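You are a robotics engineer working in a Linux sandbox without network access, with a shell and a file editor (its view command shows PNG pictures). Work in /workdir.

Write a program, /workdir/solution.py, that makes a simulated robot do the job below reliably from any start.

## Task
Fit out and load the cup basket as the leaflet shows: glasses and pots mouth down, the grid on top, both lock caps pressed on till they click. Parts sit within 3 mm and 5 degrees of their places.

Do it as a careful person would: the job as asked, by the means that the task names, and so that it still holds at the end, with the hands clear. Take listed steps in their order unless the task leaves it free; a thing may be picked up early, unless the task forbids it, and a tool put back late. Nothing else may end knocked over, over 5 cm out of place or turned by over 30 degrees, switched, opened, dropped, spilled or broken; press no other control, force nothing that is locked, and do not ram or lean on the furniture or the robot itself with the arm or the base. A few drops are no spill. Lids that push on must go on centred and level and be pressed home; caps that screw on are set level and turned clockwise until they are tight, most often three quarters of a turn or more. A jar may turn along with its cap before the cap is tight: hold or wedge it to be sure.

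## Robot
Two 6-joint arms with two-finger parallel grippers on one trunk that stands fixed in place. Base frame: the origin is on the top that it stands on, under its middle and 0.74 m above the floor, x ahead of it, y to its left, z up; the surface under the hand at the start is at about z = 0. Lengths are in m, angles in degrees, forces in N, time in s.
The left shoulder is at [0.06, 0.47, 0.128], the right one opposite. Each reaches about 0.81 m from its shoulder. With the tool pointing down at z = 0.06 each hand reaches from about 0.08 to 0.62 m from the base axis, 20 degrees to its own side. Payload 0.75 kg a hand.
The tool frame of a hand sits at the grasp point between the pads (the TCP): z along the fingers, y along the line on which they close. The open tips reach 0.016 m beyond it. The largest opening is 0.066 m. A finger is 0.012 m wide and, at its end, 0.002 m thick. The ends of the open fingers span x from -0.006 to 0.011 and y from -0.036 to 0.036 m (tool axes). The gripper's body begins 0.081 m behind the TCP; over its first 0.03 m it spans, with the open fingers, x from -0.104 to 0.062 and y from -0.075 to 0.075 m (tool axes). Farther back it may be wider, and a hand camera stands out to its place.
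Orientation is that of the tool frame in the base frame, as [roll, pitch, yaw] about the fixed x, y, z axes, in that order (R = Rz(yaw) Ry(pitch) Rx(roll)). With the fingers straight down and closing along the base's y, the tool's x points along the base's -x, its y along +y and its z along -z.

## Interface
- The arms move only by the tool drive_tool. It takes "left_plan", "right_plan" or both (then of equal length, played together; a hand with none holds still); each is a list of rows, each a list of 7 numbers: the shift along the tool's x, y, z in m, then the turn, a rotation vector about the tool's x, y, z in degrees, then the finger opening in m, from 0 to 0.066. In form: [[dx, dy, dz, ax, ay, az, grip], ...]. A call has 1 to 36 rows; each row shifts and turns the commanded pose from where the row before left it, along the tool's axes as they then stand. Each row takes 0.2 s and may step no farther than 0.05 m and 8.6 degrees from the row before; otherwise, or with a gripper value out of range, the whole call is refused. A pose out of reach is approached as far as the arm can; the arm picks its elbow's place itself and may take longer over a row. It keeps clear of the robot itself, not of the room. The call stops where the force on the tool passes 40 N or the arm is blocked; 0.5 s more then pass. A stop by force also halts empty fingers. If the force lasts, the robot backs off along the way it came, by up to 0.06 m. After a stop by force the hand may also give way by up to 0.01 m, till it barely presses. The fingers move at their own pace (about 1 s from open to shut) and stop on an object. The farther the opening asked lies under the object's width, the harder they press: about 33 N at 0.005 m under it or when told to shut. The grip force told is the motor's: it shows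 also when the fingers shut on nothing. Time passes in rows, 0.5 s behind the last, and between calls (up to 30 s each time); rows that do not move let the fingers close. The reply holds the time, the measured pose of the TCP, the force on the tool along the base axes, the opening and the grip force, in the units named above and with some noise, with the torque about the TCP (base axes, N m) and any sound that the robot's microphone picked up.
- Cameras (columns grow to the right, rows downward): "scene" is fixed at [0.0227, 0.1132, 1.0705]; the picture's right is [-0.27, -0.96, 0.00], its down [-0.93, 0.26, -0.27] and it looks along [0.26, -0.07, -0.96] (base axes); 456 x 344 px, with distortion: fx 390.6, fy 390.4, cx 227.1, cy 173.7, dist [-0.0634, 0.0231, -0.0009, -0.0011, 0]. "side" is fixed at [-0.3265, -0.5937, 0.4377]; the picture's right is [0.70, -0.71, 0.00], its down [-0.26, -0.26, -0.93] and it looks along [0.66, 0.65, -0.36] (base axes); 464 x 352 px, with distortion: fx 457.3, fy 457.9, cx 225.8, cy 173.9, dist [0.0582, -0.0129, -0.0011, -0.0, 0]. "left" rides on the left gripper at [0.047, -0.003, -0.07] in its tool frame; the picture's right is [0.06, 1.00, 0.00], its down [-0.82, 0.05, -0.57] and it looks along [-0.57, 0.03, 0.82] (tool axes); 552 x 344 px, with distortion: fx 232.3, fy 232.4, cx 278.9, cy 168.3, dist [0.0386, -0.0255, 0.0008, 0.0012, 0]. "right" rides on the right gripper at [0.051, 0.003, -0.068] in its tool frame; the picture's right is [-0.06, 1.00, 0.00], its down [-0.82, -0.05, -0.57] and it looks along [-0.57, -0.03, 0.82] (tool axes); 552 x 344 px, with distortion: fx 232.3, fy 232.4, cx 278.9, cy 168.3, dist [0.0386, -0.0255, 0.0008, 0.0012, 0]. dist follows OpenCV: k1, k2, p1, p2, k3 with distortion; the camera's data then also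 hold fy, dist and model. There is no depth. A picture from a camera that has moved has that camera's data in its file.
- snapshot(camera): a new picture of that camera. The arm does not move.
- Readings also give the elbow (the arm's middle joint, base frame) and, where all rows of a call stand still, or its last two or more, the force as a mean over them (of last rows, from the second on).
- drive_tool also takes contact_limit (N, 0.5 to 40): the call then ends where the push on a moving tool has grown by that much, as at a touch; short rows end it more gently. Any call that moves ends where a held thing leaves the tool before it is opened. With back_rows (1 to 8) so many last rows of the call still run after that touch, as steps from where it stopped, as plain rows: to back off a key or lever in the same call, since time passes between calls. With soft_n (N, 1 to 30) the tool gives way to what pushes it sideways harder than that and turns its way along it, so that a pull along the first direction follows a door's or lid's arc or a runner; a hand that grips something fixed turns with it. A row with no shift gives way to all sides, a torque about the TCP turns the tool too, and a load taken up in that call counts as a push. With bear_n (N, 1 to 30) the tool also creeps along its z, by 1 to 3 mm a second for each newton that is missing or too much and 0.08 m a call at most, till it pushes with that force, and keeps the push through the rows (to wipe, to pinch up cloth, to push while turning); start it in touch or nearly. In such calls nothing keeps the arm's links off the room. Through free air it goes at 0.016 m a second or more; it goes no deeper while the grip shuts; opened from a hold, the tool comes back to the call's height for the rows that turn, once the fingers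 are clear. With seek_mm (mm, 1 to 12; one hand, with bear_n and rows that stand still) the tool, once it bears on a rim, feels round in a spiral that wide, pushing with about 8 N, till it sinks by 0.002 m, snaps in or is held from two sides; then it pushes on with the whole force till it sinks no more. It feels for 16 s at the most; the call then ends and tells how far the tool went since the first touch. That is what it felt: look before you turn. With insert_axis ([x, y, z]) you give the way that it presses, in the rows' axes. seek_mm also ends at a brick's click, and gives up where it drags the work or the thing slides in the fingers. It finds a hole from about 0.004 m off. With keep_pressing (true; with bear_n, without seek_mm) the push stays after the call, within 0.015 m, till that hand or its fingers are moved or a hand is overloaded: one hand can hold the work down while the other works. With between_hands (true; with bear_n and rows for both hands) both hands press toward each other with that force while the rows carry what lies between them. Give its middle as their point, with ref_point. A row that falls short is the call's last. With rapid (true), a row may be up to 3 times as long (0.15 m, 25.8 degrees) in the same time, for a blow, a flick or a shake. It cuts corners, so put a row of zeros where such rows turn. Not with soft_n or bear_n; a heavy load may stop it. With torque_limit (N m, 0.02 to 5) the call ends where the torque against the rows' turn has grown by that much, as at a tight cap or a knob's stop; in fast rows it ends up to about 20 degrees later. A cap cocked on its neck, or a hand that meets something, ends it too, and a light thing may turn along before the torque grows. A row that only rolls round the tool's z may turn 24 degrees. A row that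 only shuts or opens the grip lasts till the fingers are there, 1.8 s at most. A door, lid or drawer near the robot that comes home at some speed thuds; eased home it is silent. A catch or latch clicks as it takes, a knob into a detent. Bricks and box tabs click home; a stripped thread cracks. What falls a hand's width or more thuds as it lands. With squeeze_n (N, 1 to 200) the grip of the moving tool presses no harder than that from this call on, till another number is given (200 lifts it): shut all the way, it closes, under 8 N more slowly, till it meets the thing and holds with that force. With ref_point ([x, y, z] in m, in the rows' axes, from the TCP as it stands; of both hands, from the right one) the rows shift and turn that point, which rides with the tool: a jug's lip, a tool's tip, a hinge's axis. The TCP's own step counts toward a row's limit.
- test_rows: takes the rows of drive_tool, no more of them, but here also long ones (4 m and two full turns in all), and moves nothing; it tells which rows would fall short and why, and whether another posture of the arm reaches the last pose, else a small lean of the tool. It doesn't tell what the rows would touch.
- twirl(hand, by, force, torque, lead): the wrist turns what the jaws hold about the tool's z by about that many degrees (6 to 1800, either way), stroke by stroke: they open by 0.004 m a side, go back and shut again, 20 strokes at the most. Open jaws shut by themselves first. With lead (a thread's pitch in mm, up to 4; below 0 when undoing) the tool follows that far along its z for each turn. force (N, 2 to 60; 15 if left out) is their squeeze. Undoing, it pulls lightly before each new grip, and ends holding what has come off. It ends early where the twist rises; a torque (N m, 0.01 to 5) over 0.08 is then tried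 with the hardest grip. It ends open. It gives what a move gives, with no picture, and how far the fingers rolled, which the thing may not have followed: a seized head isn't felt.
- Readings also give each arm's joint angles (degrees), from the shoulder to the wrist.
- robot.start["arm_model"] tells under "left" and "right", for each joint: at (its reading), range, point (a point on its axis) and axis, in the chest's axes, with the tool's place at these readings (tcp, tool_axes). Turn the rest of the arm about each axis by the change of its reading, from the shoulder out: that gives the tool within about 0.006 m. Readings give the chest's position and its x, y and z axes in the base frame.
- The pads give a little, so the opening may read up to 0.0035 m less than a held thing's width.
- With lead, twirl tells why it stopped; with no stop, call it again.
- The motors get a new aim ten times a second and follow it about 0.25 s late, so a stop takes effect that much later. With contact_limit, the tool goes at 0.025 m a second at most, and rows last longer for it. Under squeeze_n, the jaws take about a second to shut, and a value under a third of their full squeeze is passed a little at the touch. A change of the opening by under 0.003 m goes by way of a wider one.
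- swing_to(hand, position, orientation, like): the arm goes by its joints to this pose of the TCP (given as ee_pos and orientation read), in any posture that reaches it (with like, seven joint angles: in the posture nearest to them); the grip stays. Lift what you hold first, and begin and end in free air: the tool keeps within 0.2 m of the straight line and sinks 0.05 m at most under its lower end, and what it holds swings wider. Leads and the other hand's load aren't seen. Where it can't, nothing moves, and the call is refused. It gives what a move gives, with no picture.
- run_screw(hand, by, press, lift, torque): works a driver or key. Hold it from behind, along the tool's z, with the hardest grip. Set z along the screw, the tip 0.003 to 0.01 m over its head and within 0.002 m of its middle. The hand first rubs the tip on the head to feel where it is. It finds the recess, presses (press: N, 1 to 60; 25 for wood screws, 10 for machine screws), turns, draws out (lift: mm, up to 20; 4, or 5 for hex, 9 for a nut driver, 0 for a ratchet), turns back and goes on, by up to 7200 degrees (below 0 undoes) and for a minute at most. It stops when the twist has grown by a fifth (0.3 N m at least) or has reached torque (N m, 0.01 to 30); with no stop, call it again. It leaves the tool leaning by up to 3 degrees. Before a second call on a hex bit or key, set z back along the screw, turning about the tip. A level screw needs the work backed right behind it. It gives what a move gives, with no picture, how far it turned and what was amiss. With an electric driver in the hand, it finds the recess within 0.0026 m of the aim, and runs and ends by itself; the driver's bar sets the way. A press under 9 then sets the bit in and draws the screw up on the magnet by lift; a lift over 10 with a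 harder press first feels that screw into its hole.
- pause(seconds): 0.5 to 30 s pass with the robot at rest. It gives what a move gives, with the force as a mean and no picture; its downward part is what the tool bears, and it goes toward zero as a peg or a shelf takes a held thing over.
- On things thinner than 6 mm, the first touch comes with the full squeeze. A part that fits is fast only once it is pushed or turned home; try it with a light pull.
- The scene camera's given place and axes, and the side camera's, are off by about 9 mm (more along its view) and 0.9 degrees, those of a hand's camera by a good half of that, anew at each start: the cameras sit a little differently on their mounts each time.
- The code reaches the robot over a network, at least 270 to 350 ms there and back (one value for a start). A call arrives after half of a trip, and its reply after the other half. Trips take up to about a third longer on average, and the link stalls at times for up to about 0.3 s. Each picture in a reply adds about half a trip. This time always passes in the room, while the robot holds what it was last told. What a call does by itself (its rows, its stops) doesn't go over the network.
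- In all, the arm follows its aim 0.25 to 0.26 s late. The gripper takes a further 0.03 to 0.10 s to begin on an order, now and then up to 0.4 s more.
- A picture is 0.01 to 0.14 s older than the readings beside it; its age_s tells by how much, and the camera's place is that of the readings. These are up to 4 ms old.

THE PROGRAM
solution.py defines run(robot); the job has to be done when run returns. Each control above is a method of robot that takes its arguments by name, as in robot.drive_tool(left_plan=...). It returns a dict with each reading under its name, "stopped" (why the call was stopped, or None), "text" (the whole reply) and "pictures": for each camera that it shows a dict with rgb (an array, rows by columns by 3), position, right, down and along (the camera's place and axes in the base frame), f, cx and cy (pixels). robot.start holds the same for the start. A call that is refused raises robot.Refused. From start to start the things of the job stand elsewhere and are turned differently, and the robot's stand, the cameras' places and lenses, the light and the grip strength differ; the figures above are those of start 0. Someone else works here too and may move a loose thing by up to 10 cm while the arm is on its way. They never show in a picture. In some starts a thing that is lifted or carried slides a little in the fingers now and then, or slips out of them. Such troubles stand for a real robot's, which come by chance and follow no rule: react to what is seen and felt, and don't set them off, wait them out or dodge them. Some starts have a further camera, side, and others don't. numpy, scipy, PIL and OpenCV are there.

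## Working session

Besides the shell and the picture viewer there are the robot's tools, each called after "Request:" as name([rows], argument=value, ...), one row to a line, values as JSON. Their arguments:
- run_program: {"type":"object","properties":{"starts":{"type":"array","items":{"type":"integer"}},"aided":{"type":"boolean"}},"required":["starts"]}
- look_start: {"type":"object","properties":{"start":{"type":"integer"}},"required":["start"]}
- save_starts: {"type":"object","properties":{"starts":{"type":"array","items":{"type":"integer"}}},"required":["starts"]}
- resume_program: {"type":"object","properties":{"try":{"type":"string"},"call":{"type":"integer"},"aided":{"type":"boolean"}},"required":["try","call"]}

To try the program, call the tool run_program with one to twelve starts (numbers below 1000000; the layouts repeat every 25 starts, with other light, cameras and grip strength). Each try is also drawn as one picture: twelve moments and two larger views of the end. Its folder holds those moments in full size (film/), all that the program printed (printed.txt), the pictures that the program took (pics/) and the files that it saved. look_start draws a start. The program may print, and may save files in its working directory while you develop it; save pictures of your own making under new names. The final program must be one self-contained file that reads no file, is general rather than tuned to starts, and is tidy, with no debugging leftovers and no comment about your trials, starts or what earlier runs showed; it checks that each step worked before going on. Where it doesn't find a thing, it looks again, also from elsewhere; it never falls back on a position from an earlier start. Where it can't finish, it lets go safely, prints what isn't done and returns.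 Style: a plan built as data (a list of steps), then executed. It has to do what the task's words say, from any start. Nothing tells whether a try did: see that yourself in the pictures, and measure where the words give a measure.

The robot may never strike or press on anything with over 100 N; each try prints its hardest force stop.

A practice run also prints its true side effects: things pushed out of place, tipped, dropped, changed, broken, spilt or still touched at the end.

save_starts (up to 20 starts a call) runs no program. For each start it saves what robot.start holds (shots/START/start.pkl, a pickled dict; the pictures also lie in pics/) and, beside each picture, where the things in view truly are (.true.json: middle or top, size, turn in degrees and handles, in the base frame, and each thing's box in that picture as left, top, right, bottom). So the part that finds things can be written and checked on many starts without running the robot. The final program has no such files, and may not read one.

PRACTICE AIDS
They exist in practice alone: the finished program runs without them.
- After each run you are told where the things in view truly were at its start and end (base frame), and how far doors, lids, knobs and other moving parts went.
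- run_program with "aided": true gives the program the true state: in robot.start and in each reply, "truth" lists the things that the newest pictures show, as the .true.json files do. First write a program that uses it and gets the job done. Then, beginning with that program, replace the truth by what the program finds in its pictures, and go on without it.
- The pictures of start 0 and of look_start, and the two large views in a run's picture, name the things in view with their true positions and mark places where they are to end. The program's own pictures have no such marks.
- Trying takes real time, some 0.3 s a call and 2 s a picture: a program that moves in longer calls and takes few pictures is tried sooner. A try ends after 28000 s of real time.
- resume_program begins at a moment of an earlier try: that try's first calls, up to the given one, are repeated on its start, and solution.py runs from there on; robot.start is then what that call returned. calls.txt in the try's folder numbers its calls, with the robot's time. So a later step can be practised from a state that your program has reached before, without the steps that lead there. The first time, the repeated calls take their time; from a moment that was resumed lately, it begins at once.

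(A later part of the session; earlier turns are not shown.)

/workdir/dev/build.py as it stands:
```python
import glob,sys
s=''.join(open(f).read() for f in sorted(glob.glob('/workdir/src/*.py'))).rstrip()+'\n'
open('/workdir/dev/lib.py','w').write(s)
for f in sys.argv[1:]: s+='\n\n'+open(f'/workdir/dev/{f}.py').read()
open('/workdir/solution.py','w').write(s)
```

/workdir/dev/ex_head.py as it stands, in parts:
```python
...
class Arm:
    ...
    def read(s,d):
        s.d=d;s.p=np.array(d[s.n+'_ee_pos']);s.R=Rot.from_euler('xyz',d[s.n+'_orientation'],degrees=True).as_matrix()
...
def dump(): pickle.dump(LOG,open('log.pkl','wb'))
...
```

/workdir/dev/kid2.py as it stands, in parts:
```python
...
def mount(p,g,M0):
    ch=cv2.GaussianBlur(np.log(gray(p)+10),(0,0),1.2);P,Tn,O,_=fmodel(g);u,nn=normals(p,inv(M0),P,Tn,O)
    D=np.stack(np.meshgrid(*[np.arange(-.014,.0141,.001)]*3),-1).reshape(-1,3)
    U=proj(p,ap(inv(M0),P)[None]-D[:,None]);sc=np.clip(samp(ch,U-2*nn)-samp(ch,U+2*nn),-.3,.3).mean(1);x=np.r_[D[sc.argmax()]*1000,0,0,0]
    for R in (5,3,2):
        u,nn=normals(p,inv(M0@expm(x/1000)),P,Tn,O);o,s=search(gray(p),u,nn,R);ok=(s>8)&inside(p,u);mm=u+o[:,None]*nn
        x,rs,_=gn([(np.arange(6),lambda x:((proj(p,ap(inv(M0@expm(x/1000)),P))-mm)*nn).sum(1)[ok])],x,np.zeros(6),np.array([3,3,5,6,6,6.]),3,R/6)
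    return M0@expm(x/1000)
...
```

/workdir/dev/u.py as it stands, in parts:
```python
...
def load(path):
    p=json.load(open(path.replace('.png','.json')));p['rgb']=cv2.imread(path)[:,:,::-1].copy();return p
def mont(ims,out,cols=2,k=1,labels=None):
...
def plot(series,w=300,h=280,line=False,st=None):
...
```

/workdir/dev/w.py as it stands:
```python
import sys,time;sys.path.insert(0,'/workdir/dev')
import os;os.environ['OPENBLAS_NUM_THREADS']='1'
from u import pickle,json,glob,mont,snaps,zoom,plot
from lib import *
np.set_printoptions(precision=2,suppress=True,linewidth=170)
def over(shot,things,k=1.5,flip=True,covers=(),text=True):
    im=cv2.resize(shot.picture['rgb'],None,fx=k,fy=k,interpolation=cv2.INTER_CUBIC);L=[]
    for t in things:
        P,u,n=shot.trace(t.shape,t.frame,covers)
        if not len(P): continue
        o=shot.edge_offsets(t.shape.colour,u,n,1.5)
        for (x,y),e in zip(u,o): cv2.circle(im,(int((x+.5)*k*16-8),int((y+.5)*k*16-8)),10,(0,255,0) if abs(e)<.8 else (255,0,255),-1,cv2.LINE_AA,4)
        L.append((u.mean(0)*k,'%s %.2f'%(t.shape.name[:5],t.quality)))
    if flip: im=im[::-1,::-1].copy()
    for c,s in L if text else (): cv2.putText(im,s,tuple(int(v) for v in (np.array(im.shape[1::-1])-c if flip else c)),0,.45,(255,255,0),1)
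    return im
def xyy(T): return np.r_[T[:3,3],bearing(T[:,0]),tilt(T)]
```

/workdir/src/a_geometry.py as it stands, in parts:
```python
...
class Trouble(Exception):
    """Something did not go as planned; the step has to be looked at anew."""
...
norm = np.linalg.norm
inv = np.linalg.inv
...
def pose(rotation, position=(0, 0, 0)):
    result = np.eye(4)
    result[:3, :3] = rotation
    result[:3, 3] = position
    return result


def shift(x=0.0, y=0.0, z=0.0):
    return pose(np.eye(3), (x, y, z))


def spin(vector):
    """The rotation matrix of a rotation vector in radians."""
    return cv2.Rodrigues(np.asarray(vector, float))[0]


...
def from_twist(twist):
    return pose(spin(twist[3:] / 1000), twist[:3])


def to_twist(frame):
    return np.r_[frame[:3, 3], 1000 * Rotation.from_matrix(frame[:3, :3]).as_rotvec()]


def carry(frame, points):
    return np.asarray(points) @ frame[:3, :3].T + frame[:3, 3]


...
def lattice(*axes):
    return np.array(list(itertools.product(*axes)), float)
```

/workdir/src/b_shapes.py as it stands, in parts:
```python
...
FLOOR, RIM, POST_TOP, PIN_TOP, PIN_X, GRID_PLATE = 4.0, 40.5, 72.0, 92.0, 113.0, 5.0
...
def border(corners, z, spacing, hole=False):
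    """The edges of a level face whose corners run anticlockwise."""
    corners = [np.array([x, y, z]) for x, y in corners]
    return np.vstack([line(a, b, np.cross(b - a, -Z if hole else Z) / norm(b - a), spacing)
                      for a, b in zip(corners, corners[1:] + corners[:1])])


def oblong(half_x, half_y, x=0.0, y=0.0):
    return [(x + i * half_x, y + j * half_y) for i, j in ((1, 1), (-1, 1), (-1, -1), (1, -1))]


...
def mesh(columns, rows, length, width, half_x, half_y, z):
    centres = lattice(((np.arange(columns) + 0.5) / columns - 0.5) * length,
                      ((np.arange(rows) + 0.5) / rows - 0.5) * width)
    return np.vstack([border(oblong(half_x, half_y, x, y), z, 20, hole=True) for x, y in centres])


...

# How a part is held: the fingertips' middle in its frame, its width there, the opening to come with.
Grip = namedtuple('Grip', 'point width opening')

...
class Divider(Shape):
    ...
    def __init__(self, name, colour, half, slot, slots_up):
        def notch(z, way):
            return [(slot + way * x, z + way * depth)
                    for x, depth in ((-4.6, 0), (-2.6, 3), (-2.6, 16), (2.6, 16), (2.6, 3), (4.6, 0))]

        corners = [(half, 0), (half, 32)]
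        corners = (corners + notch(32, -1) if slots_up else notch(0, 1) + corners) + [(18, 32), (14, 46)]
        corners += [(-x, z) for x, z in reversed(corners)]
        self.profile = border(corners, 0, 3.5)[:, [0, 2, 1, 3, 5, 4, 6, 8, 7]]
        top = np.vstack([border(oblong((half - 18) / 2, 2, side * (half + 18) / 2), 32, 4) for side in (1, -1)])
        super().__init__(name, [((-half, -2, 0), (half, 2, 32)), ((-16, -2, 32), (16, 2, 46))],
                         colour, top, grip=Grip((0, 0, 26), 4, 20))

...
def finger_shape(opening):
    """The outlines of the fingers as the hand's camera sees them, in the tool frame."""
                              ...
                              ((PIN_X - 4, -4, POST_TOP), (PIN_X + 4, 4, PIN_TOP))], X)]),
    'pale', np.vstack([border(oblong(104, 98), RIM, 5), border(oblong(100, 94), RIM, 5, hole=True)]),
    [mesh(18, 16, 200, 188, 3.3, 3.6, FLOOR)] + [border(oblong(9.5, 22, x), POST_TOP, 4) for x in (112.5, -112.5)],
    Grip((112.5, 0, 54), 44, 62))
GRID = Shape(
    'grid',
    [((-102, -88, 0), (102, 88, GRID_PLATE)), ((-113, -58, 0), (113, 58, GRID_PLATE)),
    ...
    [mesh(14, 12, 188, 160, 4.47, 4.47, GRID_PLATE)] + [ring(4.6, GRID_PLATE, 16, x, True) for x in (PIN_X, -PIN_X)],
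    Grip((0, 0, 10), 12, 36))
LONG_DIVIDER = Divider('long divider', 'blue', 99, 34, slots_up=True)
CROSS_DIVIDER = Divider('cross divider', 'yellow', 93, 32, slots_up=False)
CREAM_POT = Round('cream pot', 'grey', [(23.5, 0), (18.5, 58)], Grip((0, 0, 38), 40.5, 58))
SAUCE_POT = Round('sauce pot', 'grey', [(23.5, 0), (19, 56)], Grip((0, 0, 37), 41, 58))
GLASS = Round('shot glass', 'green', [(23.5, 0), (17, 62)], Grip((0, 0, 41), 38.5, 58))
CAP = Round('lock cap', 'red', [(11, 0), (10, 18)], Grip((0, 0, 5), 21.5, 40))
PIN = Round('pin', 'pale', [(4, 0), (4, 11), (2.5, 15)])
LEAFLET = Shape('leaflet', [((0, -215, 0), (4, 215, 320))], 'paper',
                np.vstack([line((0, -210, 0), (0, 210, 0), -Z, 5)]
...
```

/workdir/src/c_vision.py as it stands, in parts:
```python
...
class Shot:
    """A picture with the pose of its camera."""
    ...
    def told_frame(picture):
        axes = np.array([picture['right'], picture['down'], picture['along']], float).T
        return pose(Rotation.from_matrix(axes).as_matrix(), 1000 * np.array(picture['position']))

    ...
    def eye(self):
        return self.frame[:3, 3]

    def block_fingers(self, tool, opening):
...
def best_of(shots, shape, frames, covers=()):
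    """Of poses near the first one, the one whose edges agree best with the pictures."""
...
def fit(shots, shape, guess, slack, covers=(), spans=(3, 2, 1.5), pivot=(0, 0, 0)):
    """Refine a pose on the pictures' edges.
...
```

```bash
cd /workdir && python3 - <<'E'
import re
p='src/b_shapes.py';s=open(p).read()
s=s.replace("""    'pale', np.vstack([border(oblong(104, 98), RIM, 5), border(oblong(100, 94), RIM, 5, hole=True)]),
    [mesh(18, 16, 200, 188, 3.3, 3.6, FLOOR)] + [border(oblong(9.5, 22, x), POST_TOP, 4) for x in (112.5, -112.5)],
    Grip((112.5, 0, 54), 44, 62))""","""    'pale',
    np.vstack([border(oblong(104, 98), RIM, 5), border(oblong(100, 94), RIM, 5, hole=True)]
              + [border(oblong(9.5, 22, x), POST_TOP, 4) for x in (112.5, -112.5)]),
    [mesh(18, 16, 200, 188, 3.3, 3.6, FLOOR)],
    Grip((112.5, 0, 60), 44, 62, 50))""")
s=s.replace("""# How a part is held: the fingertips' middle in its frame, its width there, the opening to come with.
Grip = namedtuple('Grip', 'point width opening')""","""# How a part is held: where the pads go, its width there, the opening to come with, and how far
# it is lifted straight up.
Grip = namedtuple('Grip', 'point width opening rise')""")
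for a,b in (("Grip((0, 0, 26), 4, 20)","Grip((0, 0, 32), 4, 20, 55)"),("Grip((0, 0, 10), 12, 36)","Grip((0, 0, 16), 12, 36, 42)"),("Grip((0, 0, 38), 40.5, 58)","Grip((0, 0, 43), 40.5, 58, 65)"),("Grip((0, 0, 37), 41, 58)","Grip((0, 0, 43), 41, 58, 65)"),("Grip((0, 0, 41), 38.5, 58)","Grip((0, 0, 46), 38.5, 58, 65)"),("Grip((0, 0, 5), 21.5, 40)","Grip((0, 0, 11), 21.5, 40, 35)")):
    assert a in s;s=s.replace(a,b)
s=s.replace("[((0, -215, 0), (4, 215, 320))]","[((-12, -230, 0), (-8, 230, 330))]")
open(p,'w').write(s)
E
cat > src/d_arm.py <<'E'
# ---------------------------------------------------------------- arms

DOWN = np.diag([-1.0, 1.0, -1.0])
TOOL_AXES = np.array([[0, 0, 1], [0, 1, 0], [-1, 0, 0]], float)
PAD = np.array([3.0, 0.0, 10.0])
WIDE = 66.0
WRIST_REACH = 590.0
JOINT_LOW = np.radians([-170, 12, 0, -100, 12, -165])
JOINT_HIGH = np.radians([170, 175, 155, 100, 121, 165])


def leaning(degrees):
    """A tool pointing down, its fingers swung forward along x by that much."""
    return spin(-Y * np.radians(degrees)) @ DOWN


class Arm:
    """One arm. Its joints read a little off and trail their command; both are made up for here."""

    def __init__(self, robot, name):
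        self.robot, self.name = robot, name
        start = robot.start
        model = start['arm_model'][name]
        shoulder, elbow, wrist, tcp = 1000 * np.array([model['point'][i] for i in (1, 3, 5)] + [model['tcp']])
        self.links = norm([elbow - shoulder, wrist - elbow, tcp - wrist], axis=1)
        self.shoulder = shoulder + 1000 * np.array(start['chest position'])
        self.side = np.sign(self.shoulder[1])
        self.offsets = np.zeros(6)
        self.trims = np.zeros((2, 6))
        self.mount = None
        self.load = None
        self.opening = WIDE
        self.note(start)
        self.aim = self.reading
        self.aim_known = False

    def note(self, reply):
        angles = reply[f'{self.name}_orientation']
        self.reading = pose(Rotation.from_euler('xyz', angles, degrees=True).as_matrix(),
                            1000 * np.array(reply[f'{self.name}_ee_pos']))
        self.joints = self.inverse(self.reading)
        self.width = 1000 * reply[f'{self.name}_grip_width']

    @property
    def tool(self):
        return self.forward(self.joints + self.offsets)

    def forward(self, joints):
        waist, lift, bend, roll, pitch, twirl = joints
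        upper = spin(Z * waist) @ spin(-Y * lift)
        fore = upper @ spin(Y * bend)
        hand = fore @ spin(X * roll) @ spin(Y * pitch) @ spin(X * twirl)
        return pose(hand @ TOOL_AXES, self.shoulder + self.links @ [upper[:, 0], fore[:, 0], hand[:, 0]])

    def wrist(self, tool):
        """The wrist's place, from the shoulder."""
        return tool[:3, 3] - self.links[2] * tool[:3, 2] - self.shoulder

    def inverse(self, tool):
        upper, fore, _ = self.links
        wrist = self.wrist(tool)
        bend = np.arccos(np.clip((wrist @ wrist - upper ** 2 - fore ** 2) / (2 * upper * fore), -1, 1))
        lift = np.arctan2(wrist[2], norm(wrist[:2])) + np.arctan2(fore * np.sin(bend), upper + fore * np.cos(bend))
        waist = np.arctan2(wrist[1], wrist[0])
        rest = (spin(Z * waist) @ spin(Y * (bend - lift))).T @ tool[:3, :3] @ TOOL_AXES.T
        return np.array([waist, lift, bend, np.arctan2(rest[1, 0], -rest[2, 0]),
                         np.arccos(np.clip(rest[0, 0], -1, 1)), np.arctan2(rest[0, 1], rest[0, 2])])

    def reaches(self, tool):
        wrist = self.wrist(tool)
        if norm(wrist) > WRIST_REACH or norm(wrist[:2]) < 120:
            return False
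        joints = self.inverse(tool) - self.offsets
        return bool(np.all((JOINT_LOW < joints) & (joints < JOINT_HIGH)))

    def drawn_in(self, tool):
        """The pose, brought toward the shoulder as far as is needed to reach it."""
        wrist = self.wrist(tool)
        allowed = np.sqrt((WRIST_REACH + 5) ** 2 - wrist[2] ** 2)
        return shift(*wrist[:2] * min(0, allowed / norm(wrist[:2]) - 1)) @ tool

    def lag(self, joints, ways):
        """How far each joint trails its command when it moves the given way (+1 or -1)."""
        tool = self.forward(joints)
        arm = norm((self.wrist(tool) + 0.4 * self.links[2] * tool[:3, 2])[:2]) / 500
        fore = arm - self.links[0] * np.cos(joints[1]) / 500
        sag = np.array([0, 0.85 * arm, -0.9 * fore, 0, 0, 0])
        friction = np.array([0.13, 0.75 * arm, 0.9 * fore, 0.2, 0.28, 0.2])
        return np.radians(sag + friction * ways) + np.where(ways > 0, *self.trims)

    def resync(self):
        """Give the robot a command that is known exactly."""
        aim = self.forward(self.joints + self.lag(self.joints, np.zeros(6)))
        aim = self.drawn_in(aim)
        angles = Rotation.from_matrix(aim[:3, :3]).as_euler('xyz', degrees=True).round(1)
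        position = (aim[:3, 3] / 1000).round(4)
        try:
            reply = self.robot.swing_to(hand=self.name, position=position.tolist(), orientation=angles.tolist())
        except self.robot.Refused:
            return
        self.note(reply)
        self.aim = pose(Rotation.from_euler('xyz', angles, degrees=True).as_matrix(), 1000 * position)
        self.aim_known = not reply['stopped']

    def drive(self, aims):
        """Send commanded poses, one per row; returns the replies' text."""
        heard = ''
        for first in range(0, len(aims), 36):
            rows = []
            for aim in aims[first:first + 36]:
                twist = to_twist(inv(self.aim) @ aim)
                metres, degrees = (twist[:3] / 1000).round(4), np.degrees(twist[3:] / 1000).round(2)
                self.aim = self.aim @ pose(spin(np.radians(degrees)), 1000 * metres)
                rows.append([*metres.tolist(), *degrees.tolist(), round(float(self.opening) / 1000, 4)])
            try:
                reply = self.robot.drive_tool(**{f'{self.name}_plan': rows})
                self.note(reply)
                heard += reply['text']
                problem = reply['stopped'] or ('out of reach' in reply['text'] and 'a pose was out of reach')
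            except self.robot.Refused as refusal:
                problem = str(refusal)
            if problem:
                self.aim = self.forward(self.joints + self.lag(self.joints, np.zeros(6)))
                self.aim_known = False
                raise Trouble(f'the {self.name} arm stopped: {problem}')
        return heard

    def follow(self, path):
        """Take the joints through a list of readings, leading each by its lag."""
        before, lead, aims = self.joints, self.inverse(self.aim) - self.joints, []
        for joints in path:
            moves = abs(joints - before) > np.radians(0.03)
            lead = np.where(moves, self.lag(joints, np.sign(joints - before)), lead)
            before = np.where(moves, joints, before)
            aims.append(self.forward(before + lead))
        return self.drive(aims)

    def travel(self, tools):
        self.trims *= 0.5
        self.follow([self.inverse(tool) - self.offsets for tool in tools])

    def creep(self, tool, pace=3.0):
        """Go straight to a pose close by, at so many mm a row."""
        start = self.tool
        twist = to_twist(inv(start) @ tool)
        count = 1 + int(max(norm(twist[:3]), norm(twist[3:]) / 8) / pace)
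        return self.follow([self.inverse(self.drawn_in(start @ from_twist(twist * (i + 1) / count))) - self.offsets
                            for i in range(count)])

    def settle(self, tool, point, within, pace=3.0):
        """Bring the tool to a pose, minding most where a point of the tool frame comes to lie."""
        def miss(joints):
            there = self.forward(joints + self.offsets)
            return np.r_[carry(tool, point) - carry(there, point), to_twist(tool @ inv(there))[3:]]

        weights = np.array([1, 1, 0.4, 0.03, 0.03, 0.08])
        goal, before = self.inverse(self.drawn_in(tool)) - self.offsets, self.joints
        self.creep(tool, pace)
        for _ in range(8):
            asked = abs(goal - before) > np.radians(0.03)
            self.trims[(goal < before).astype(int), range(6)] += 0.5 * asked * (goal - self.joints)
            self.trims = np.clip(self.trims, -0.012, 0.012)
            error = miss(self.joints) * weights
            if norm(error) < within:
                return
            slopes = np.stack([error - miss(self.joints + 1e-4 * axis) * weights for axis in np.eye(6)], 1) / 1e-4
            for free in ((3, 4, 5), (0, 3, 4, 5), (0, 1, 3, 4, 5), range(6)):
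                step = np.zeros(6)
                step[list(free)] = np.linalg.lstsq(slopes[:, list(free)], error, rcond=None)[0]
                if norm(error - slopes @ step) < 0.7 * within:
                    break
            goal, before = self.joints + step, self.joints
            self.follow([goal, goal])

    def grip(self, opening):
        self.opening = opening
        self.drive([self.aim] * 3)

    def snap(self):
        picture = self.robot.snapshot(camera=self.name)['pictures'][self.name]
        if self.mount is None:
            self.mount = inv(self.reading) @ Shot.told_frame(picture)
        return self.shot_of(picture)

    def shot_of(self, picture):
        shot = Shot(picture, self.tool @ self.mount)
        shot.block_fingers(self.tool, self.width)
        return shot

    def fit_mount(self, pictures):
        """Find how the camera truly sits on the hand, from the fingers in its pictures."""
        shots = [Shot(picture, self.mount) for picture in pictures]
        fingers = finger_shape(self.width)
        steps = np.r_[0:13:1.5, -12:0:1.5]
        frame = best_of(shots, fingers, [shift(*self.mount[:3, :3] @ step) for step in lattice(steps, steps, steps * 1.3)])
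        found = fit(shots, fingers, frame, (3, 3, 3, 6, 6, 6), spans=(6, 4, 3, 2, 2), pivot=self.mount[:3, 3])
        if found.quality < 0.6:
            raise Trouble(f'the {self.name} fingers are not made out')
        self.mount = inv(found.frame) @ self.mount

    def fit_offsets(self, views, basket):
        """Find the joints' offsets from (joint readings, basket seen from the tool) pairs.

        Returns the basket's pose and the worst misfit.
        """
        def misfits(values):
            frame = inv(basket @ from_twist(np.r_[values[6:8], 0, 0, 0, values[8]]))
            return np.concatenate([
                to_twist(frame @ self.forward(joints + values[:6] / 1000) @ seen) * (1, 1, 1, 0.1, 0.1, 0.2)
                for joints, seen in views] + [0.3 * values / (6, 6, 6, 40, 40, 40, 200, 200, 200)])

        best = least_squares(misfits, np.zeros(9), method='lm', max_nfev=60)
        self.offsets = best.x[:6] / 1000
        return basket @ from_twist(np.r_[best.x[6:8], 0, 0, 0, best.x[8]]), abs(best.fun[:-9]).max()


E
cat > dev/t_servo.py <<'E'
import pickle
def run(robot):
    rec=[];res=[];od=Arm.drive
    def drive(s,aims):
        q0=s.joints;a0=s.inverse(s.aim);r=od(s,aims);rec.append((s.name,len(aims),q0,a0,s.joints,s.inverse(s.aim)));return r
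    Arm.drive=drive
    A=[Arm(robot,n) for n in ('left','right')];rng=np.random.default_rng(0)
    P=lambda a,r,az,z,yaw,lean:pose(spin(Z*np.radians(az+yaw))@leaning(lean),(60+r*np.cos(np.radians(az)),a.shoulder[1]+r*np.sin(np.radians(az)),z))
    for a in A: a.resync();a.creep(P(a,260,-a.side*25,200,0,0),25)
    for a in A:
        for r in (200,280,360,440,500,540,570,600,620,560,400):
            while 1:
                T=P(a,r,-a.side*rng.uniform(58,66),130,rng.uniform(-45,45),rng.uniform(0,30))
                if a.reaches(shift(z=35)@T):break
            a.creep(shift(z=35)@T,20);a.trims*=.5
            for h,d in ((20,0),(5,1),(5,1),(0,1)):
                T=shift(*rng.normal(0,d,2))@T;n=len(rec);G=shift(z=h)@T;a.settle(G,(0,0,40),.5)
                res.append((r,h,len(rec)-n,*(carry(a.tool,(0,0,40))-carry(G,(0,0,40))),*to_twist(a.tool@inv(G))[3:]))
            G=shift(z=-5)@T;a.creep(G,1.5);res.append((r,-5,1,*(carry(a.tool,(0,0,40))-carry(G,(0,0,40))),*to_twist(a.tool@inv(G))[3:]))
            a.creep(shift(z=35)@T)
        a.creep(P(a,260,-a.side*25,200,0,0),25)
    pickle.dump((rec,res),open('rec.pkl','wb'))
E
python3 dev/build.py t_servo
```

```text
(no output)
```

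Request:
run_program(starts=[7,3,11,16], aided=true)

```text
start 7: the program crashed; ended at 148 s after 96 calls; force stops 0; side effects: none; picture: runs/010_start7/film.png
truly, at the start (base frame, m): 
truly, at the end (base frame, m): 
Traceback (most recent call last):
  File "solution.py", line 741, in run
    a.creep(shift(z=35)@T,20);a.trims*=.5
    ~~~~~~~^^^^^^^^^^^^^^^^^^
  File "solution.py", line 657, in creep
    return self.follow([self.inverse(self.drawn_in(start @ from_twist(twist * (i + 1) / count))) - self.offsets
           ~~~~~~~~~~~^^^^^^^^^^^^^^^^^^^^^^^^^^^^^^^^^^^^^^^^^^^^^^^^^^^^^^^^^^^^^^^^^^^^^^^^^^^^^^^^^^^^^^^^^
  File "solution.py", line 646, in follow
    return self.drive(aims)
           ~~~~~~~~~~^^^^^^
  File "solution.py", line 731, in drive
    q0=s.joints;a0=s.inverse(s.aim);r=od(s,aims);rec.append((s.name,len(aims),q0,a0,s.joints,s.inverse(s.aim)));return r
                                      ~~^^^^^^^^
  File "solution.py", line 635, in drive
    raise Trouble(f'the {self.name} arm stopped: {problem}')
<run_path>.Trouble: the left arm stopped: row 1 steps farther than a row can; nothing moved

start 3: the program crashed; ended at 136 s after 90 calls; force stops 0; side effects: none; picture: runs/010_start3/film.png
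truly, at the start (base frame, m): 
truly, at the end (base frame, m): 
Traceback (most recent call last):
  File "solution.py", line 741, in run
    a.creep(shift(z=35)@T,20);a.trims*=.5
    ~~~~~~~^^^^^^^^^^^^^^^^^^
  File "solution.py", line 657, in creep
    return self.follow([self.inverse(self.drawn_in(start @ from_twist(twist * (i + 1) / count))) - self.offsets
           ~~~~~~~~~~~^^^^^^^^^^^^^^^^^^^^^^^^^^^^^^^^^^^^^^^^^^^^^^^^^^^^^^^^^^^^^^^^^^^^^^^^^^^^^^^^^^^^^^^^^
  File "solution.py", line 646, in follow
    return self.drive(aims)
           ~~~~~~~~~~^^^^^^
  File "solution.py", line 731, in drive
    q0=s.joints;a0=s.inverse(s.aim);r=od(s,aims);rec.append((s.name,len(aims),q0,a0,s.joints,s.inverse(s.aim)));return r
                                      ~~^^^^^^^^
  File "solution.py", line 635, in drive
    raise Trouble(f'the {self.name} arm stopped: {problem}')
<run_path>.Trouble: the left arm stopped: row 1 steps farther than a row can; nothing moved

start 11: the program crashed; ended at 184 s after 128 calls; force stops 0; side effects: none; picture: runs/010_start11/film.png
truly, at the start (base frame, m): 
truly, at the end (base frame, m): 
Traceback (most recent call last):
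  File "solution.py", line 741, in run
    a.creep(shift(z=35)@T,20);a.trims*=.5
    ~~~~~~~^^^^^^^^^^^^^^^^^^
  File "solution.py", line 657, in creep
    return self.follow([self.inverse(self.drawn_in(start @ from_twist(twist * (i + 1) / count))) - self.offsets
           ~~~~~~~~~~~^^^^^^^^^^^^^^^^^^^^^^^^^^^^^^^^^^^^^^^^^^^^^^^^^^^^^^^^^^^^^^^^^^^^^^^^^^^^^^^^^^^^^^^^^
  File "solution.py", line 646, in follow
    return self.drive(aims)
           ~~~~~~~~~~^^^^^^
  File "solution.py", line 731, in drive
    q0=s.joints;a0=s.inverse(s.aim);r=od(s,aims);rec.append((s.name,len(aims),q0,a0,s.joints,s.inverse(s.aim)));return r
                                      ~~^^^^^^^^
  File "solution.py", line 635, in drive
    raise Trouble(f'the {self.name} arm stopped: {problem}')
<run_path>.Trouble: the left arm stopped: row 1 steps farther than a row can; nothing moved

start 16: the program crashed; ended at 161 s after 106 calls; force stops 0; side effects: none; picture: runs/010_start16/film.png
truly, at the start (base frame, m): 
truly, at the end (base frame, m): 
Traceback (most recent call last):
  File "solution.py", line 741, in run
    a.creep(shift(z=35)@T,20);a.trims*=.5
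    ~~~~~~~^^^^^^^^^^^^^^^^^^
  File "solution.py", line 657, in creep
    return self.follow([self.inverse(self.drawn_in(start @ from_twist(twist * (i + 1) / count))) - self.offsets
           ~~~~~~~~~~~^^^^^^^^^^^^^^^^^^^^^^^^^^^^^^^^^^^^^^^^^^^^^^^^^^^^^^^^^^^^^^^^^^^^^^^^^^^^^^^^^^^^^^^^^
  File "solution.py", line 646, in follow
    return self.drive(aims)
           ~~~~~~~~~~^^^^^^
  File "solution.py", line 731, in drive
    q0=s.joints;a0=s.inverse(s.aim);r=od(s,aims);rec.append((s.name,len(aims),q0,a0,s.joints,s.inverse(s.aim)));return r
                                      ~~^^^^^^^^
  File "solution.py", line 635, in drive
    raise Trouble(f'the {self.name} arm stopped: {problem}')
<run_path>.Trouble: the left arm stopped: row 1 steps farther than a row can; nothing moved
```

```bash
cd /workdir && cat > dev/ed.py <<'E'
def sub(f,*pairs):
    import glob
    p=glob.glob(f'/workdir/src/{f}_*.py')[0] if len(f)==1 else f;s=open(p).read()
    for a,b in zip(pairs[::2],pairs[1::2]):
        if isinstance(a,tuple):
            assert s.count(a[0])==1,(s.count(a[0]),a[0]);i=s.index(a[0]);j=s.index(a[1],i+1);s=s[:i]+b+s[j:]
        else:
            assert s.count(a)==1,(s.count(a),a);s=s.replace(a,b)
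    open(p,'w').write(s)
E
./py - <<'E'
from ed import sub
sub('d',("        heard = ''\n","            try:\n                reply = self.robot.drive_tool"),"""        heard, aims = '', list(aims)
        while aims:
            rows = []
            while aims and len(rows) < 36:
                twist = to_twist(inv(self.aim) @ aims[0])
                excess = max(norm(twist[:3]) / 45, norm(twist[3:]) / 140)
                if excess > 1:
                    twist /= np.ceil(excess)
                else:
                    aims.pop(0)
                metres, degrees = (twist[:3] / 1000).round(4), np.degrees(twist[3:] / 1000).round(2)
                self.aim = self.aim @ pose(spin(np.radians(degrees)), 1000 * metres)
                rows.append([*metres.tolist(), *degrees.tolist(), round(float(self.opening) / 1000, 4)])
""")
E
python3 dev/build.py t_servo
```

```text
(no output)
```

Request:
run_program(starts=[7,3,11], aided=true)

```text
start 7: the program ran to its end; ended at 881 s after 584 calls; force stops 0; side effects: none; picture: runs/011_start7/film.png
truly, at the start (base frame, m): 
truly, at the end (base frame, m):

start 3: the program ran to its end; ended at 870 s after 585 calls; force stops 0; side effects: none; picture: runs/011_start3/film.png
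truly, at the start (base frame, m): 
truly, at the end (base frame, m):

start 11: the program ran to its end; ended at 932 s after 639 calls; force stops 0; side effects: none; picture: runs/011_start11/film.png
truly, at the start (base frame, m): 
truly, at the end (base frame, m):
```

```bash
cd /workdir; cat > dev/an_servo.py <<'E'
from w import *
rec=[];res=[]
for f in glob.glob(f'runs/{sys.argv[1]}_*/rec.pkl'):
    a,b=pickle.load(open(f,'rb'));rec+=a;res+=b
res=np.array(res)
for h in (20,5,0,-5):
    r=res[res[:,1]==h];print(h,'calls',r[:,2].mean().round(1),(r[:,2]>8).mean().round(2),'rms',np.sqrt((r[:,3:]**2).mean(0)),'max',abs(r[:,3:]).max(0))
n=np.array([r[1] for r in rec]);q0,a0,q1,a1=[np.degrees([r[i] for r in rec]) for i in (2,3,4,5)];dq=q1-q0;lag=a1-q1
rw=306*np.cos(np.radians(q1[:,1]))+300*np.cos(np.radians(q1[:,1]-q1[:,2]))
ims=[plot([(rw[k],lag[k,j]) for k in (abs(dq[:,j])<.12,dq[:,j]>.12,dq[:,j]<-.12)],320,330) for j in range(6)]
ims+=[plot([(np.clip(dq[k,j],-1,1),lag[k,j]) for k in ((rw>450)&(n>2),(rw>450)&(n<=2))],320,330) for j in range(6)]
mont(ims,'v/a.png',6)
i0=np.where(rw>500)[0][0]
for i in range(i0,i0+30): print(n[i],dq[i],lag[i])
E
./py dev/an_servo.py 011
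```

```text
20 calls 5.8 0.39 rms [0.47 0.51 0.81 5.41 3.   2.65] max [ 1.87  2.22  2.82 14.04 11.5  12.33]
5 calls 6.1 0.39 rms [0.44 0.55 0.95 5.94 4.14 2.1 ] max [ 1.79  2.52  3.65 16.16  9.65  6.53]
0 calls 6.0 0.35 rms [0.43 0.43 0.91 5.05 3.8  2.15] max [ 1.29  1.42  3.56 11.87 11.25  6.56]
-5 calls 1.0 0.0 rms [0.61 0.8  1.49 3.35 2.79 2.93] max [1.99 2.03 6.15 8.54 8.53 8.06]
6 [ -3.7  -21.63 -38.27   9.7   32.91 -47.49] [-0.2   0.52 -0.8   0.19  0.1  -0.33]
5 [-0.06  0.77  4.62  0.09 -3.47 -0.45] [-0.1   2.24  0.03  0.19 -0.32 -0.45]
2 [ 0.    0.19  0.26  0.14 -0.34 -0.6 ] [-0.1   2.14 -0.26  0.08  0.04 -0.01]
2 [-0.02  0.1  -0.01 -0.03  0.21  0.29] [-0.09  2.21 -0.26 -0.2   0.15  0.19]
5 [ 0.12  0.39  3.22 -0.12 -2.93 -0.43] [ 0.13  2.4   0.6  -0.09 -0.66 -0.09]
2 [ 0.11 -0.1   1.08  0.09  0.12  0.25] [ 0.02  0.16 -0.51  0.11  0.21  0.1 ]
2 [-0.04  0.62  0.11  0.11 -1.01 -0.29] [-0.19  2.24 -0.63  0.   -0.34 -0.07]
2 [-0.12  0.27  0.01 -0.12 -0.38  0.13] [-0.07  1.96 -0.65 -0.31  0.05  0.12]
2 [ 0.05 -0.1   0.1  -0.23  0.27 -0.25] [ 0.16  0.01 -0.76 -0.08  0.32  0.05]
2 [ 0.02 -0.55 -0.19  0.16  0.6   0.15] [ 0.14  0.54 -0.58  0.21 -0.3   0.13]
2 [ 0.06  0.75  0.29  0.06 -1.11  0.12] [ 0.08  1.86 -0.85  0.2   0.29  0.01]
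2 [ 0.01 -0.03 -0.04  0.01  0.16  0.01] [-0.24  0.09 -0.81  0.22  0.3  -0.17]
2 [-0.14 -0.6  -0.12  0.25  0.42 -0.03] [-0.15  0.55 -0.71 -0.02  0.07 -0.21]
2 [ 0.02  0.59  1.16 -0.09 -0.1  -0.24] [ 0.24  2.02 -0.41 -0.4   0.33  0.12]
2 [ 0.15  0.27 -0.02 -0.4  -0.21  0.22] [ 0.11  2.11 -0.39 -0.04 -0.25  0.01]
2 [-0.01  0.05 -0.    0.07 -0.03 -0.01] [ 0.11  2.07 -0.36  0.23 -0.35 -0.06]
2 [ 0.01  0.   -0.01 -0.06 -0.04 -0.08] [ 0.1   2.07 -0.35  0.31 -0.37  0.01]
2 [-0.01  0.03 -0.03  0.05 -0.03  0.09] [ 0.1   2.03 -0.34  0.27 -0.38  0.02]
2 [-0.23 -0.45  0.54  0.27 -0.76 -0.39] [-0.2   0.34 -0.15  0.23 -0.09  0.03]
2 [-0.1  -0.05  0.   -0.02  0.89 -0.1 ] [-0.1   2.31 -0.16 -0.2  -0.46  0.13]
2 [ 0.13  0.1  -0.07 -0.04 -0.41  0.15] [ 0.13  2.33 -0.09 -0.16 -0.52  0.03]
2 [ 0.    0.15  0.18 -0.01 -0.18 -0.  ] [ 0.13  2.2  -0.28 -0.16 -0.42  0.04]
2 [ 0.02  0.15 -0.06 -0.02 -0.5  -0.05] [ 0.1   2.05 -0.25 -0.2  -0.12  0.08]
2 [-0.08 -0.13  0.1   0.11  0.01  0.27] [-0.19  0.27 -0.35  0.2   0.2  -0.2 ]
2 [-0.08 -0.05  0.    0.09  0.02 -0.1 ] [-0.1   0.31 -0.39  0.11  0.24 -0.18]
2 [-0.01 -0.03 -0.06 -0.03  0.41 -0.2 ] [ 0.25  2.38 -0.32 -0.31 -0.08 -0.06]
2 [ 0.08  0.32  0.05 -0.1  -0.37  0.03] [ 0.23  2.09 -0.39 -0.26 -0.04  0.04]
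5 [ 0.1  -0.24  1.01 -0.25 -0.95 -0.12] [ 0.13  0.2  -0.41 -0.01  0.13 -0.02]
14 [-0.14 -1.35 -9.97  0.2   8.53  1.13] [-0.1   0.46 -1.11  0.2   0.36  0.04]
4 [ -5.25   8.91  18.79   4.28 -27.45  16.08] [ 0.02  2.03 -0.2   0.13 -0.21  0.38]
```

View /workdir/v/a.png

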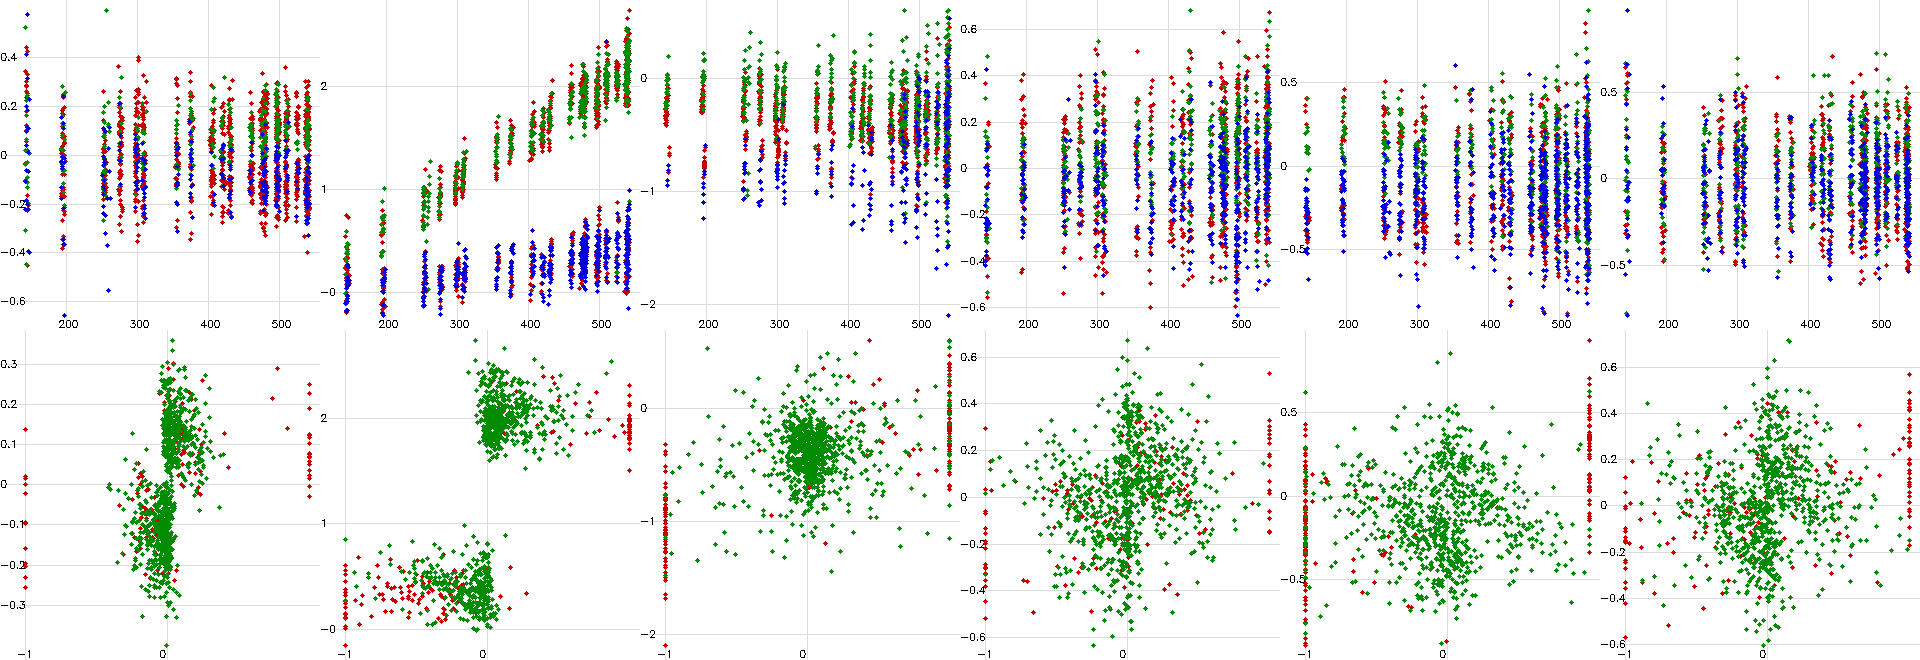

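```bash
cd /workdir && ./py - <<'E'
from ed import sub
sub('d',"""            aims.append(self.forward(before + lead))
        return self.drive(aims)
""","""            aims.append(self.forward(before + lead))
        lead[1] += np.radians(0.3) * np.sign(self.lag(before, np.zeros(6))[1] - lead[1])
        return self.drive(aims + [self.forward(before + lead), aims[-1]] * 2)
""",("        tool = self.forward(joints)\n        arm =","        return np.radians(sag"),"""        reach = norm(self.wrist(self.forward(joints))[:2]) / 500
        sag = np.array([0, 1.35 * reach - 0.18, -0.55, 0, -0.05, 0])
        friction = np.array([0.11, 0.86 * reach - 0.05, 0.4, 0.15, 0.2, 0.15])
""")
E
python3 dev/build.py t_servo
```

```text
(no output)
```

Request:
run_program(starts=[7,3,11], aided=true)

```text
start 7: the program ran to its end; ended at 1264 s after 545 calls; force stops 0; side effects: none; picture: runs/012_start7/film.png
truly, at the start (base frame, m): 
truly, at the end (base frame, m):

start 3: the program ran to its end; ended at 1296 s after 565 calls; force stops 0; side effects: none; picture: runs/012_start3/film.png
truly, at the start (base frame, m): 
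truly, at the end (base frame, m):

start 11: the program ran to its end; ended at 1388 s after 613 calls; force stops 0; side effects: none; picture: runs/012_start11/film.png
truly, at the start (base frame, m): 
truly, at the end (base frame, m):
```

```bash
cd /workdir; ./py dev/an_servo.py 012
```

```text
20 calls 6.3 0.42 rms [0.43 0.51 0.96 4.06 2.75 2.33] max [ 1.81  1.68  4.12 11.63  7.71  5.13]
5 calls 5.3 0.32 rms [0.34 0.41 0.76 4.29 2.95 2.19] max [ 1.    1.86  2.95 11.11  6.82  8.78]
0 calls 5.8 0.33 rms [0.32 0.49 0.83 3.35 2.22 2.32] max [0.95 1.8  3.24 7.08 6.83 7.65]
-5 calls 1.0 0.0 rms [0.59 0.62 1.08 3.09 2.4  2.84] max [1.29 1.77 3.68 7.53 6.41 8.35]
9 [ -3.66 -20.62 -37.18   9.42  31.88 -47.33] [-0.17  0.1  -1.1   0.13  0.33 -0.17]
10 [-0.    0.97  4.92  0.01 -3.92 -0.5 ] [-0.17  1.79 -1.17  0.21  0.66 -0.22]
6 [-0.02 -0.02 -0.18 -0.02 -0.26  0.  ] [-0.15  1.82 -0.95  0.27  0.32 -0.38]
6 [-0.12  0.02 -0.88  0.36  1.08 -0.41] [-0.03  1.81 -0.06  0.02 -0.42 -0.09]
6 [ 0.19 -0.49  0.27 -0.41 -0.06  0.1 ] [ 0.01  0.35 -0.38  0.07  0.09  0.26]
6 [-0.02  0.45  0.99  0.26 -0.3   0.2 ] [-0.19  1.68 -1.38  0.08  0.49  0.1 ]
6 [-0.1   0.03 -0.85  0.04 -0.17 -0.08] [-0.11  2.   -0.57  0.04 -0.   -0.25]
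6 [ 0.06 -0.5  -0.22 -0.23  0.45 -0.17] [ 0.02  0.62 -0.35  0.12 -0.17 -0.08]
6 [ 0.    0.01  0.02  0.34 -0.11  0.09] [ 0.02  2.06 -0.34 -0.09 -0.08  0.24]
6 [-0.02  0.24  0.27 -0.13 -0.15  0.38] [ 0.04  1.87 -0.62 -0.01  0.18 -0.08]
9 [ 0.05  0.29  3.54 -0.   -3.12 -0.67] [ 0.08  2.13 -0.66  0.01  0.29 -0.12]
6 [-0.04  0.12 -0.24  0.06  0.15  0.01] [ 0.16  2.07 -0.42 -0.08 -0.08  0.28]
6 [ 0.11 -0.43 -0.68 -0.08  0.71  0.25] [ 0.11  0.81  0.27 -0.07 -0.58  0.11]
6 [ 0.02  0.18  1.37  0.02 -0.78 -0.04] [ 0.09  0.63 -1.11 -0.13  0.54 -0.18]
6 [-0.05  0.28 -0.87 -0.24  0.13 -0.08] [-0.12  2.28 -0.24  0.12 -0.19 -0.26]
6 [-0.06  0.1   0.31  0.1   0.15 -0.09] [-0.06  0.31 -0.54  0.09  0.26 -0.18]
6 [ 0.06 -0.2  -0.31 -0.01  0.1   0.07] [ 0.14  0.5  -0.23  0.15 -0.19  0.16]
6 [ 0.08 -0.06  0.44  0.01  0.05  0.12] [ 0.06  0.41 -0.69  0.19  0.22  0.04]
6 [-0.02  0.57  0.25  0.11 -0.66 -0.09] [-0.17  1.77 -0.92  0.14  0.21 -0.28]
6 [ 0.02  0.25  0.84 -0.06 -0.51 -0.05] [-0.18  2.12 -0.63  0.2   0.22 -0.25]
6 [-0.04  0.27 -0.16  0.02  0.59 -0.09] [-0.14  1.87 -0.44  0.18 -0.06 -0.17]
6 [-0.02 -0.58 -0.37  0.12  0.3   0.34] [-0.12  0.6  -0.1   0.05 -0.32 -0.09]
6 [-0.06  0.07  0.22  0.15 -0.15 -0.59] [-0.05  0.54 -0.3  -0.1  -0.08  0.09]
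6 [ 0.04  0.02  0.46 -0.11 -0.41  0.29] [-0.09  0.51 -0.77  0.01  0.19 -0.01]
6 [-0.03  0.22 -0.53  0.04  0.11  0.07] [ 0.21  2.16 -0.23 -0.14 -0.2  -0.08]
6 [ 0.19 -0.02  0.38 -0.25  0.32 -0.04] [ 0.06  0.29 -0.61  0.02 -0.02 -0.05]
6 [ 0.03 -0.06 -0.   -0.16 -0.48  0.04] [ 0.03  0.34 -0.61 -0.02 -0.04  0.06]
6 [-0.38  0.12  0.71  0.42 -0.75 -0.59] [-0.03  2.13 -0.24 -0.03 -0.27  0.18]
6 [ 0.08 -0.24  0.06 -0.12  0.4   0.05] [ 0.13  0.41 -0.3  -0.04 -0.24  0.28]
6 [ 0.11 -0.38  0.08 -0.15 -0.6   0.56] [ 0.02  0.78 -0.41  0.11  0.13 -0.19]
```

View /workdir/v/a.png

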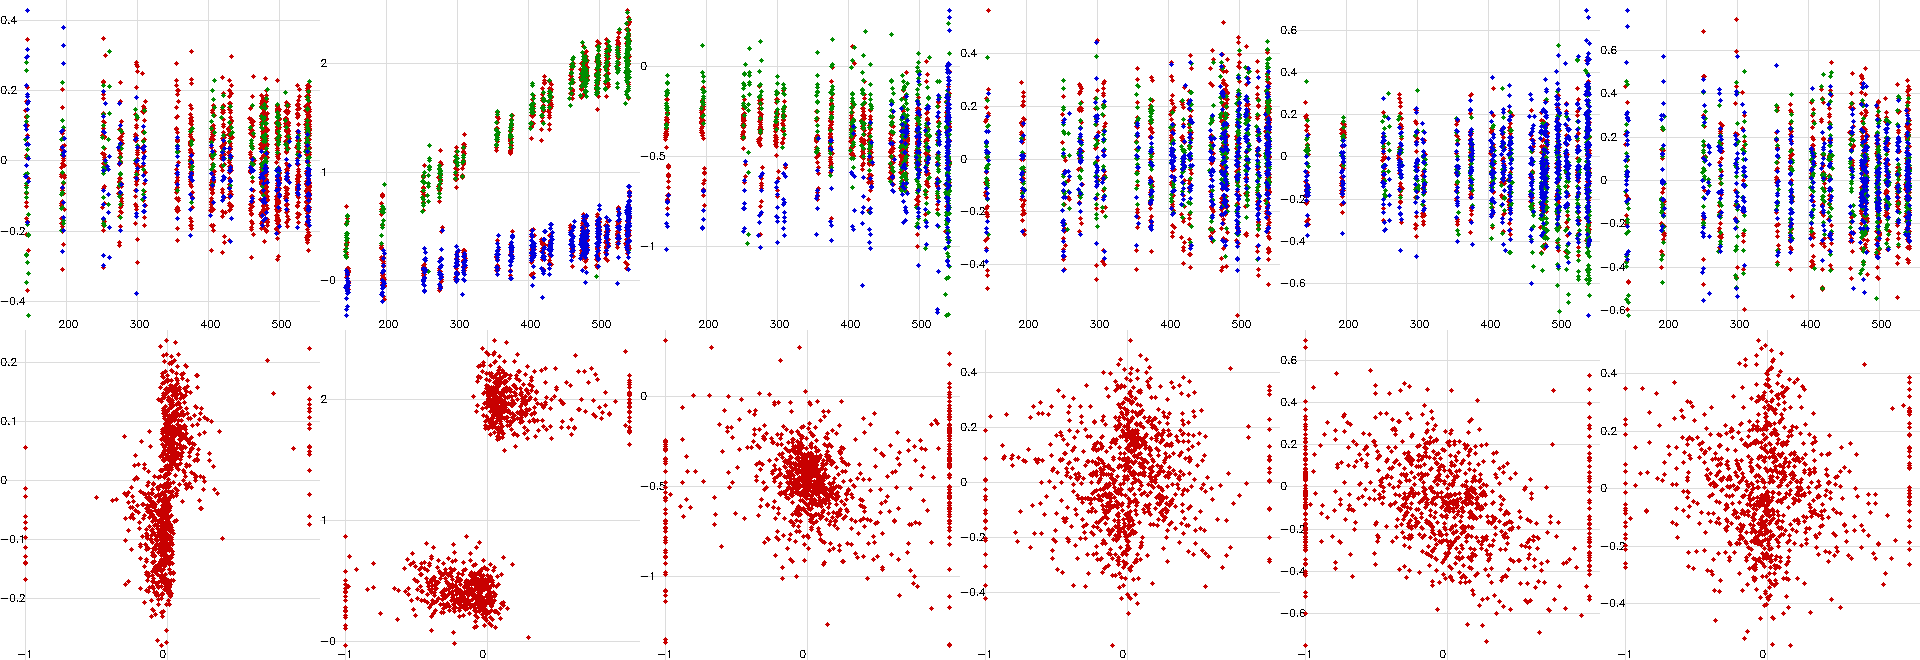

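```bash
cd /workdir && cat > /tmp/a.py <<'E'
from w import *
class R: start=pickle.load(open('shots/7/start.pkl','rb'))
A={n:Arm(R,n) for n in ('left','right')}
for run in ('011','012'):
  E=[];D=[];N=[];M=[]
  for f in glob.glob(f'runs/{run}_*/rec.pkl'):
    for n,k,q0,a0,q1,a1 in pickle.load(open(f,'rb'))[0]:
        a=A[n];w=np.zeros(6);w[1]=np.sign(a1[1]-q1[1]-a.lag(q1,w)[1]);T=a.forward(a1-a.lag(q1,w));U=a.forward(q1);Rz=spin(-Z*q1[0])
        if norm(a.wrist(U))<400: continue
        E.append(np.r_[Rz@(U-T)[:3,3],Rz@to_twist(U@inv(T))[3:]]);D.append(to_twist(inv(a.forward(a0))@a.forward(a1)));N.append(k);M.append(to_twist(inv(a.forward(q0))@U))
  E,D,N,M=map(np.array,(E,D,N,M));k=N==N.min() if run=='011' else N==6
  k=N==(2 if run=='011' else 6)
  print(run,k.sum(),E[k].mean(0),E[k].std(0));print(np.corrcoef(E[k].T))
  d=norm(D[:,:3],axis=1)
  for lo,hi in ((0,.3),(.3,.6),(.6,1),(1,1.5),(1.5,2),(2,3),(3,5),(5,30)):
    j=k&(d>=lo)&(d<hi);print(lo,hi,j.sum(),np.sqrt((M[j]**2).mean(0)))
E
./py /tmp/a.py
```

```text
011 1019 [ 0.44  0.02  0.7  -0.1  -1.42  0.24] [0.91 1.2  1.68 3.08 5.26 3.  ]
[[ 1.   -0.02  0.48  0.04 -0.76 -0.01]
 [-0.02  1.   -0.02  0.11  0.    0.42]
 [ 0.48 -0.02  1.   -0.02 -0.74 -0.03]
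 [ 0.04  0.11 -0.02  1.   -0.03 -0.05]
 [-0.76  0.   -0.74 -0.03  1.    0.  ]
 [-0.01  0.42 -0.03 -0.05  0.    1.  ]]
0 0.3 47 [0.5  0.41 0.44 2.23 2.2  3.17]
0.3 0.6 73 [0.98 0.63 0.91 3.85 5.02 3.69]
0.6 1 97 [0.97 0.6  0.96 2.79 5.01 3.07]
1 1.5 124 [1.   0.73 1.18 3.83 5.17 3.04]
1.5 2 101 [1.01 0.78 1.23 4.86 5.33 4.29]
2 3 149 [1.37 1.06 1.4  4.86 6.41 4.23]
3 5 77 [1.72 1.29 1.79 5.67 7.55 3.31]
5 30 351 [1.78 1.22 2.89 5.72 7.44 4.11]
012 1037 [ 0.34 -0.01  0.42 -0.23 -1.17  0.02] [0.64 0.92 1.39 2.62 3.64 2.74]
[[ 1.   -0.02  0.33  0.07 -0.71 -0.06]
 [-0.02  1.   -0.04  0.25  0.03  0.35]
 [ 0.33 -0.04  1.    0.04 -0.7   0.07]
 [ 0.07  0.25  0.04  1.   -0.01  0.  ]
 [-0.71  0.03 -0.7  -0.01  1.   -0.  ]
 [-0.06  0.35  0.07  0.   -0.    1.  ]]
0 0.3 54 [0.61 0.46 0.77 2.45 3.01 3.03]
0.3 0.6 105 [0.87 0.56 1.13 2.81 3.98 3.65]
0.6 1 134 [0.81 0.73 1.14 4.27 4.62 3.42]
1 1.5 149 [1.13 0.88 1.52 4.1  5.22 4.01]
1.5 2 96 [1.26 0.92 1.43 4.36 5.64 4.03]
2 3 75 [1.59 1.12 1.82 4.87 6.6  4.15]
3 5 36 [2.07 1.5  2.55 5.59 9.05 4.75]
5 30 388 [1.52 1.01 2.64 4.88 6.26 3.88]
```

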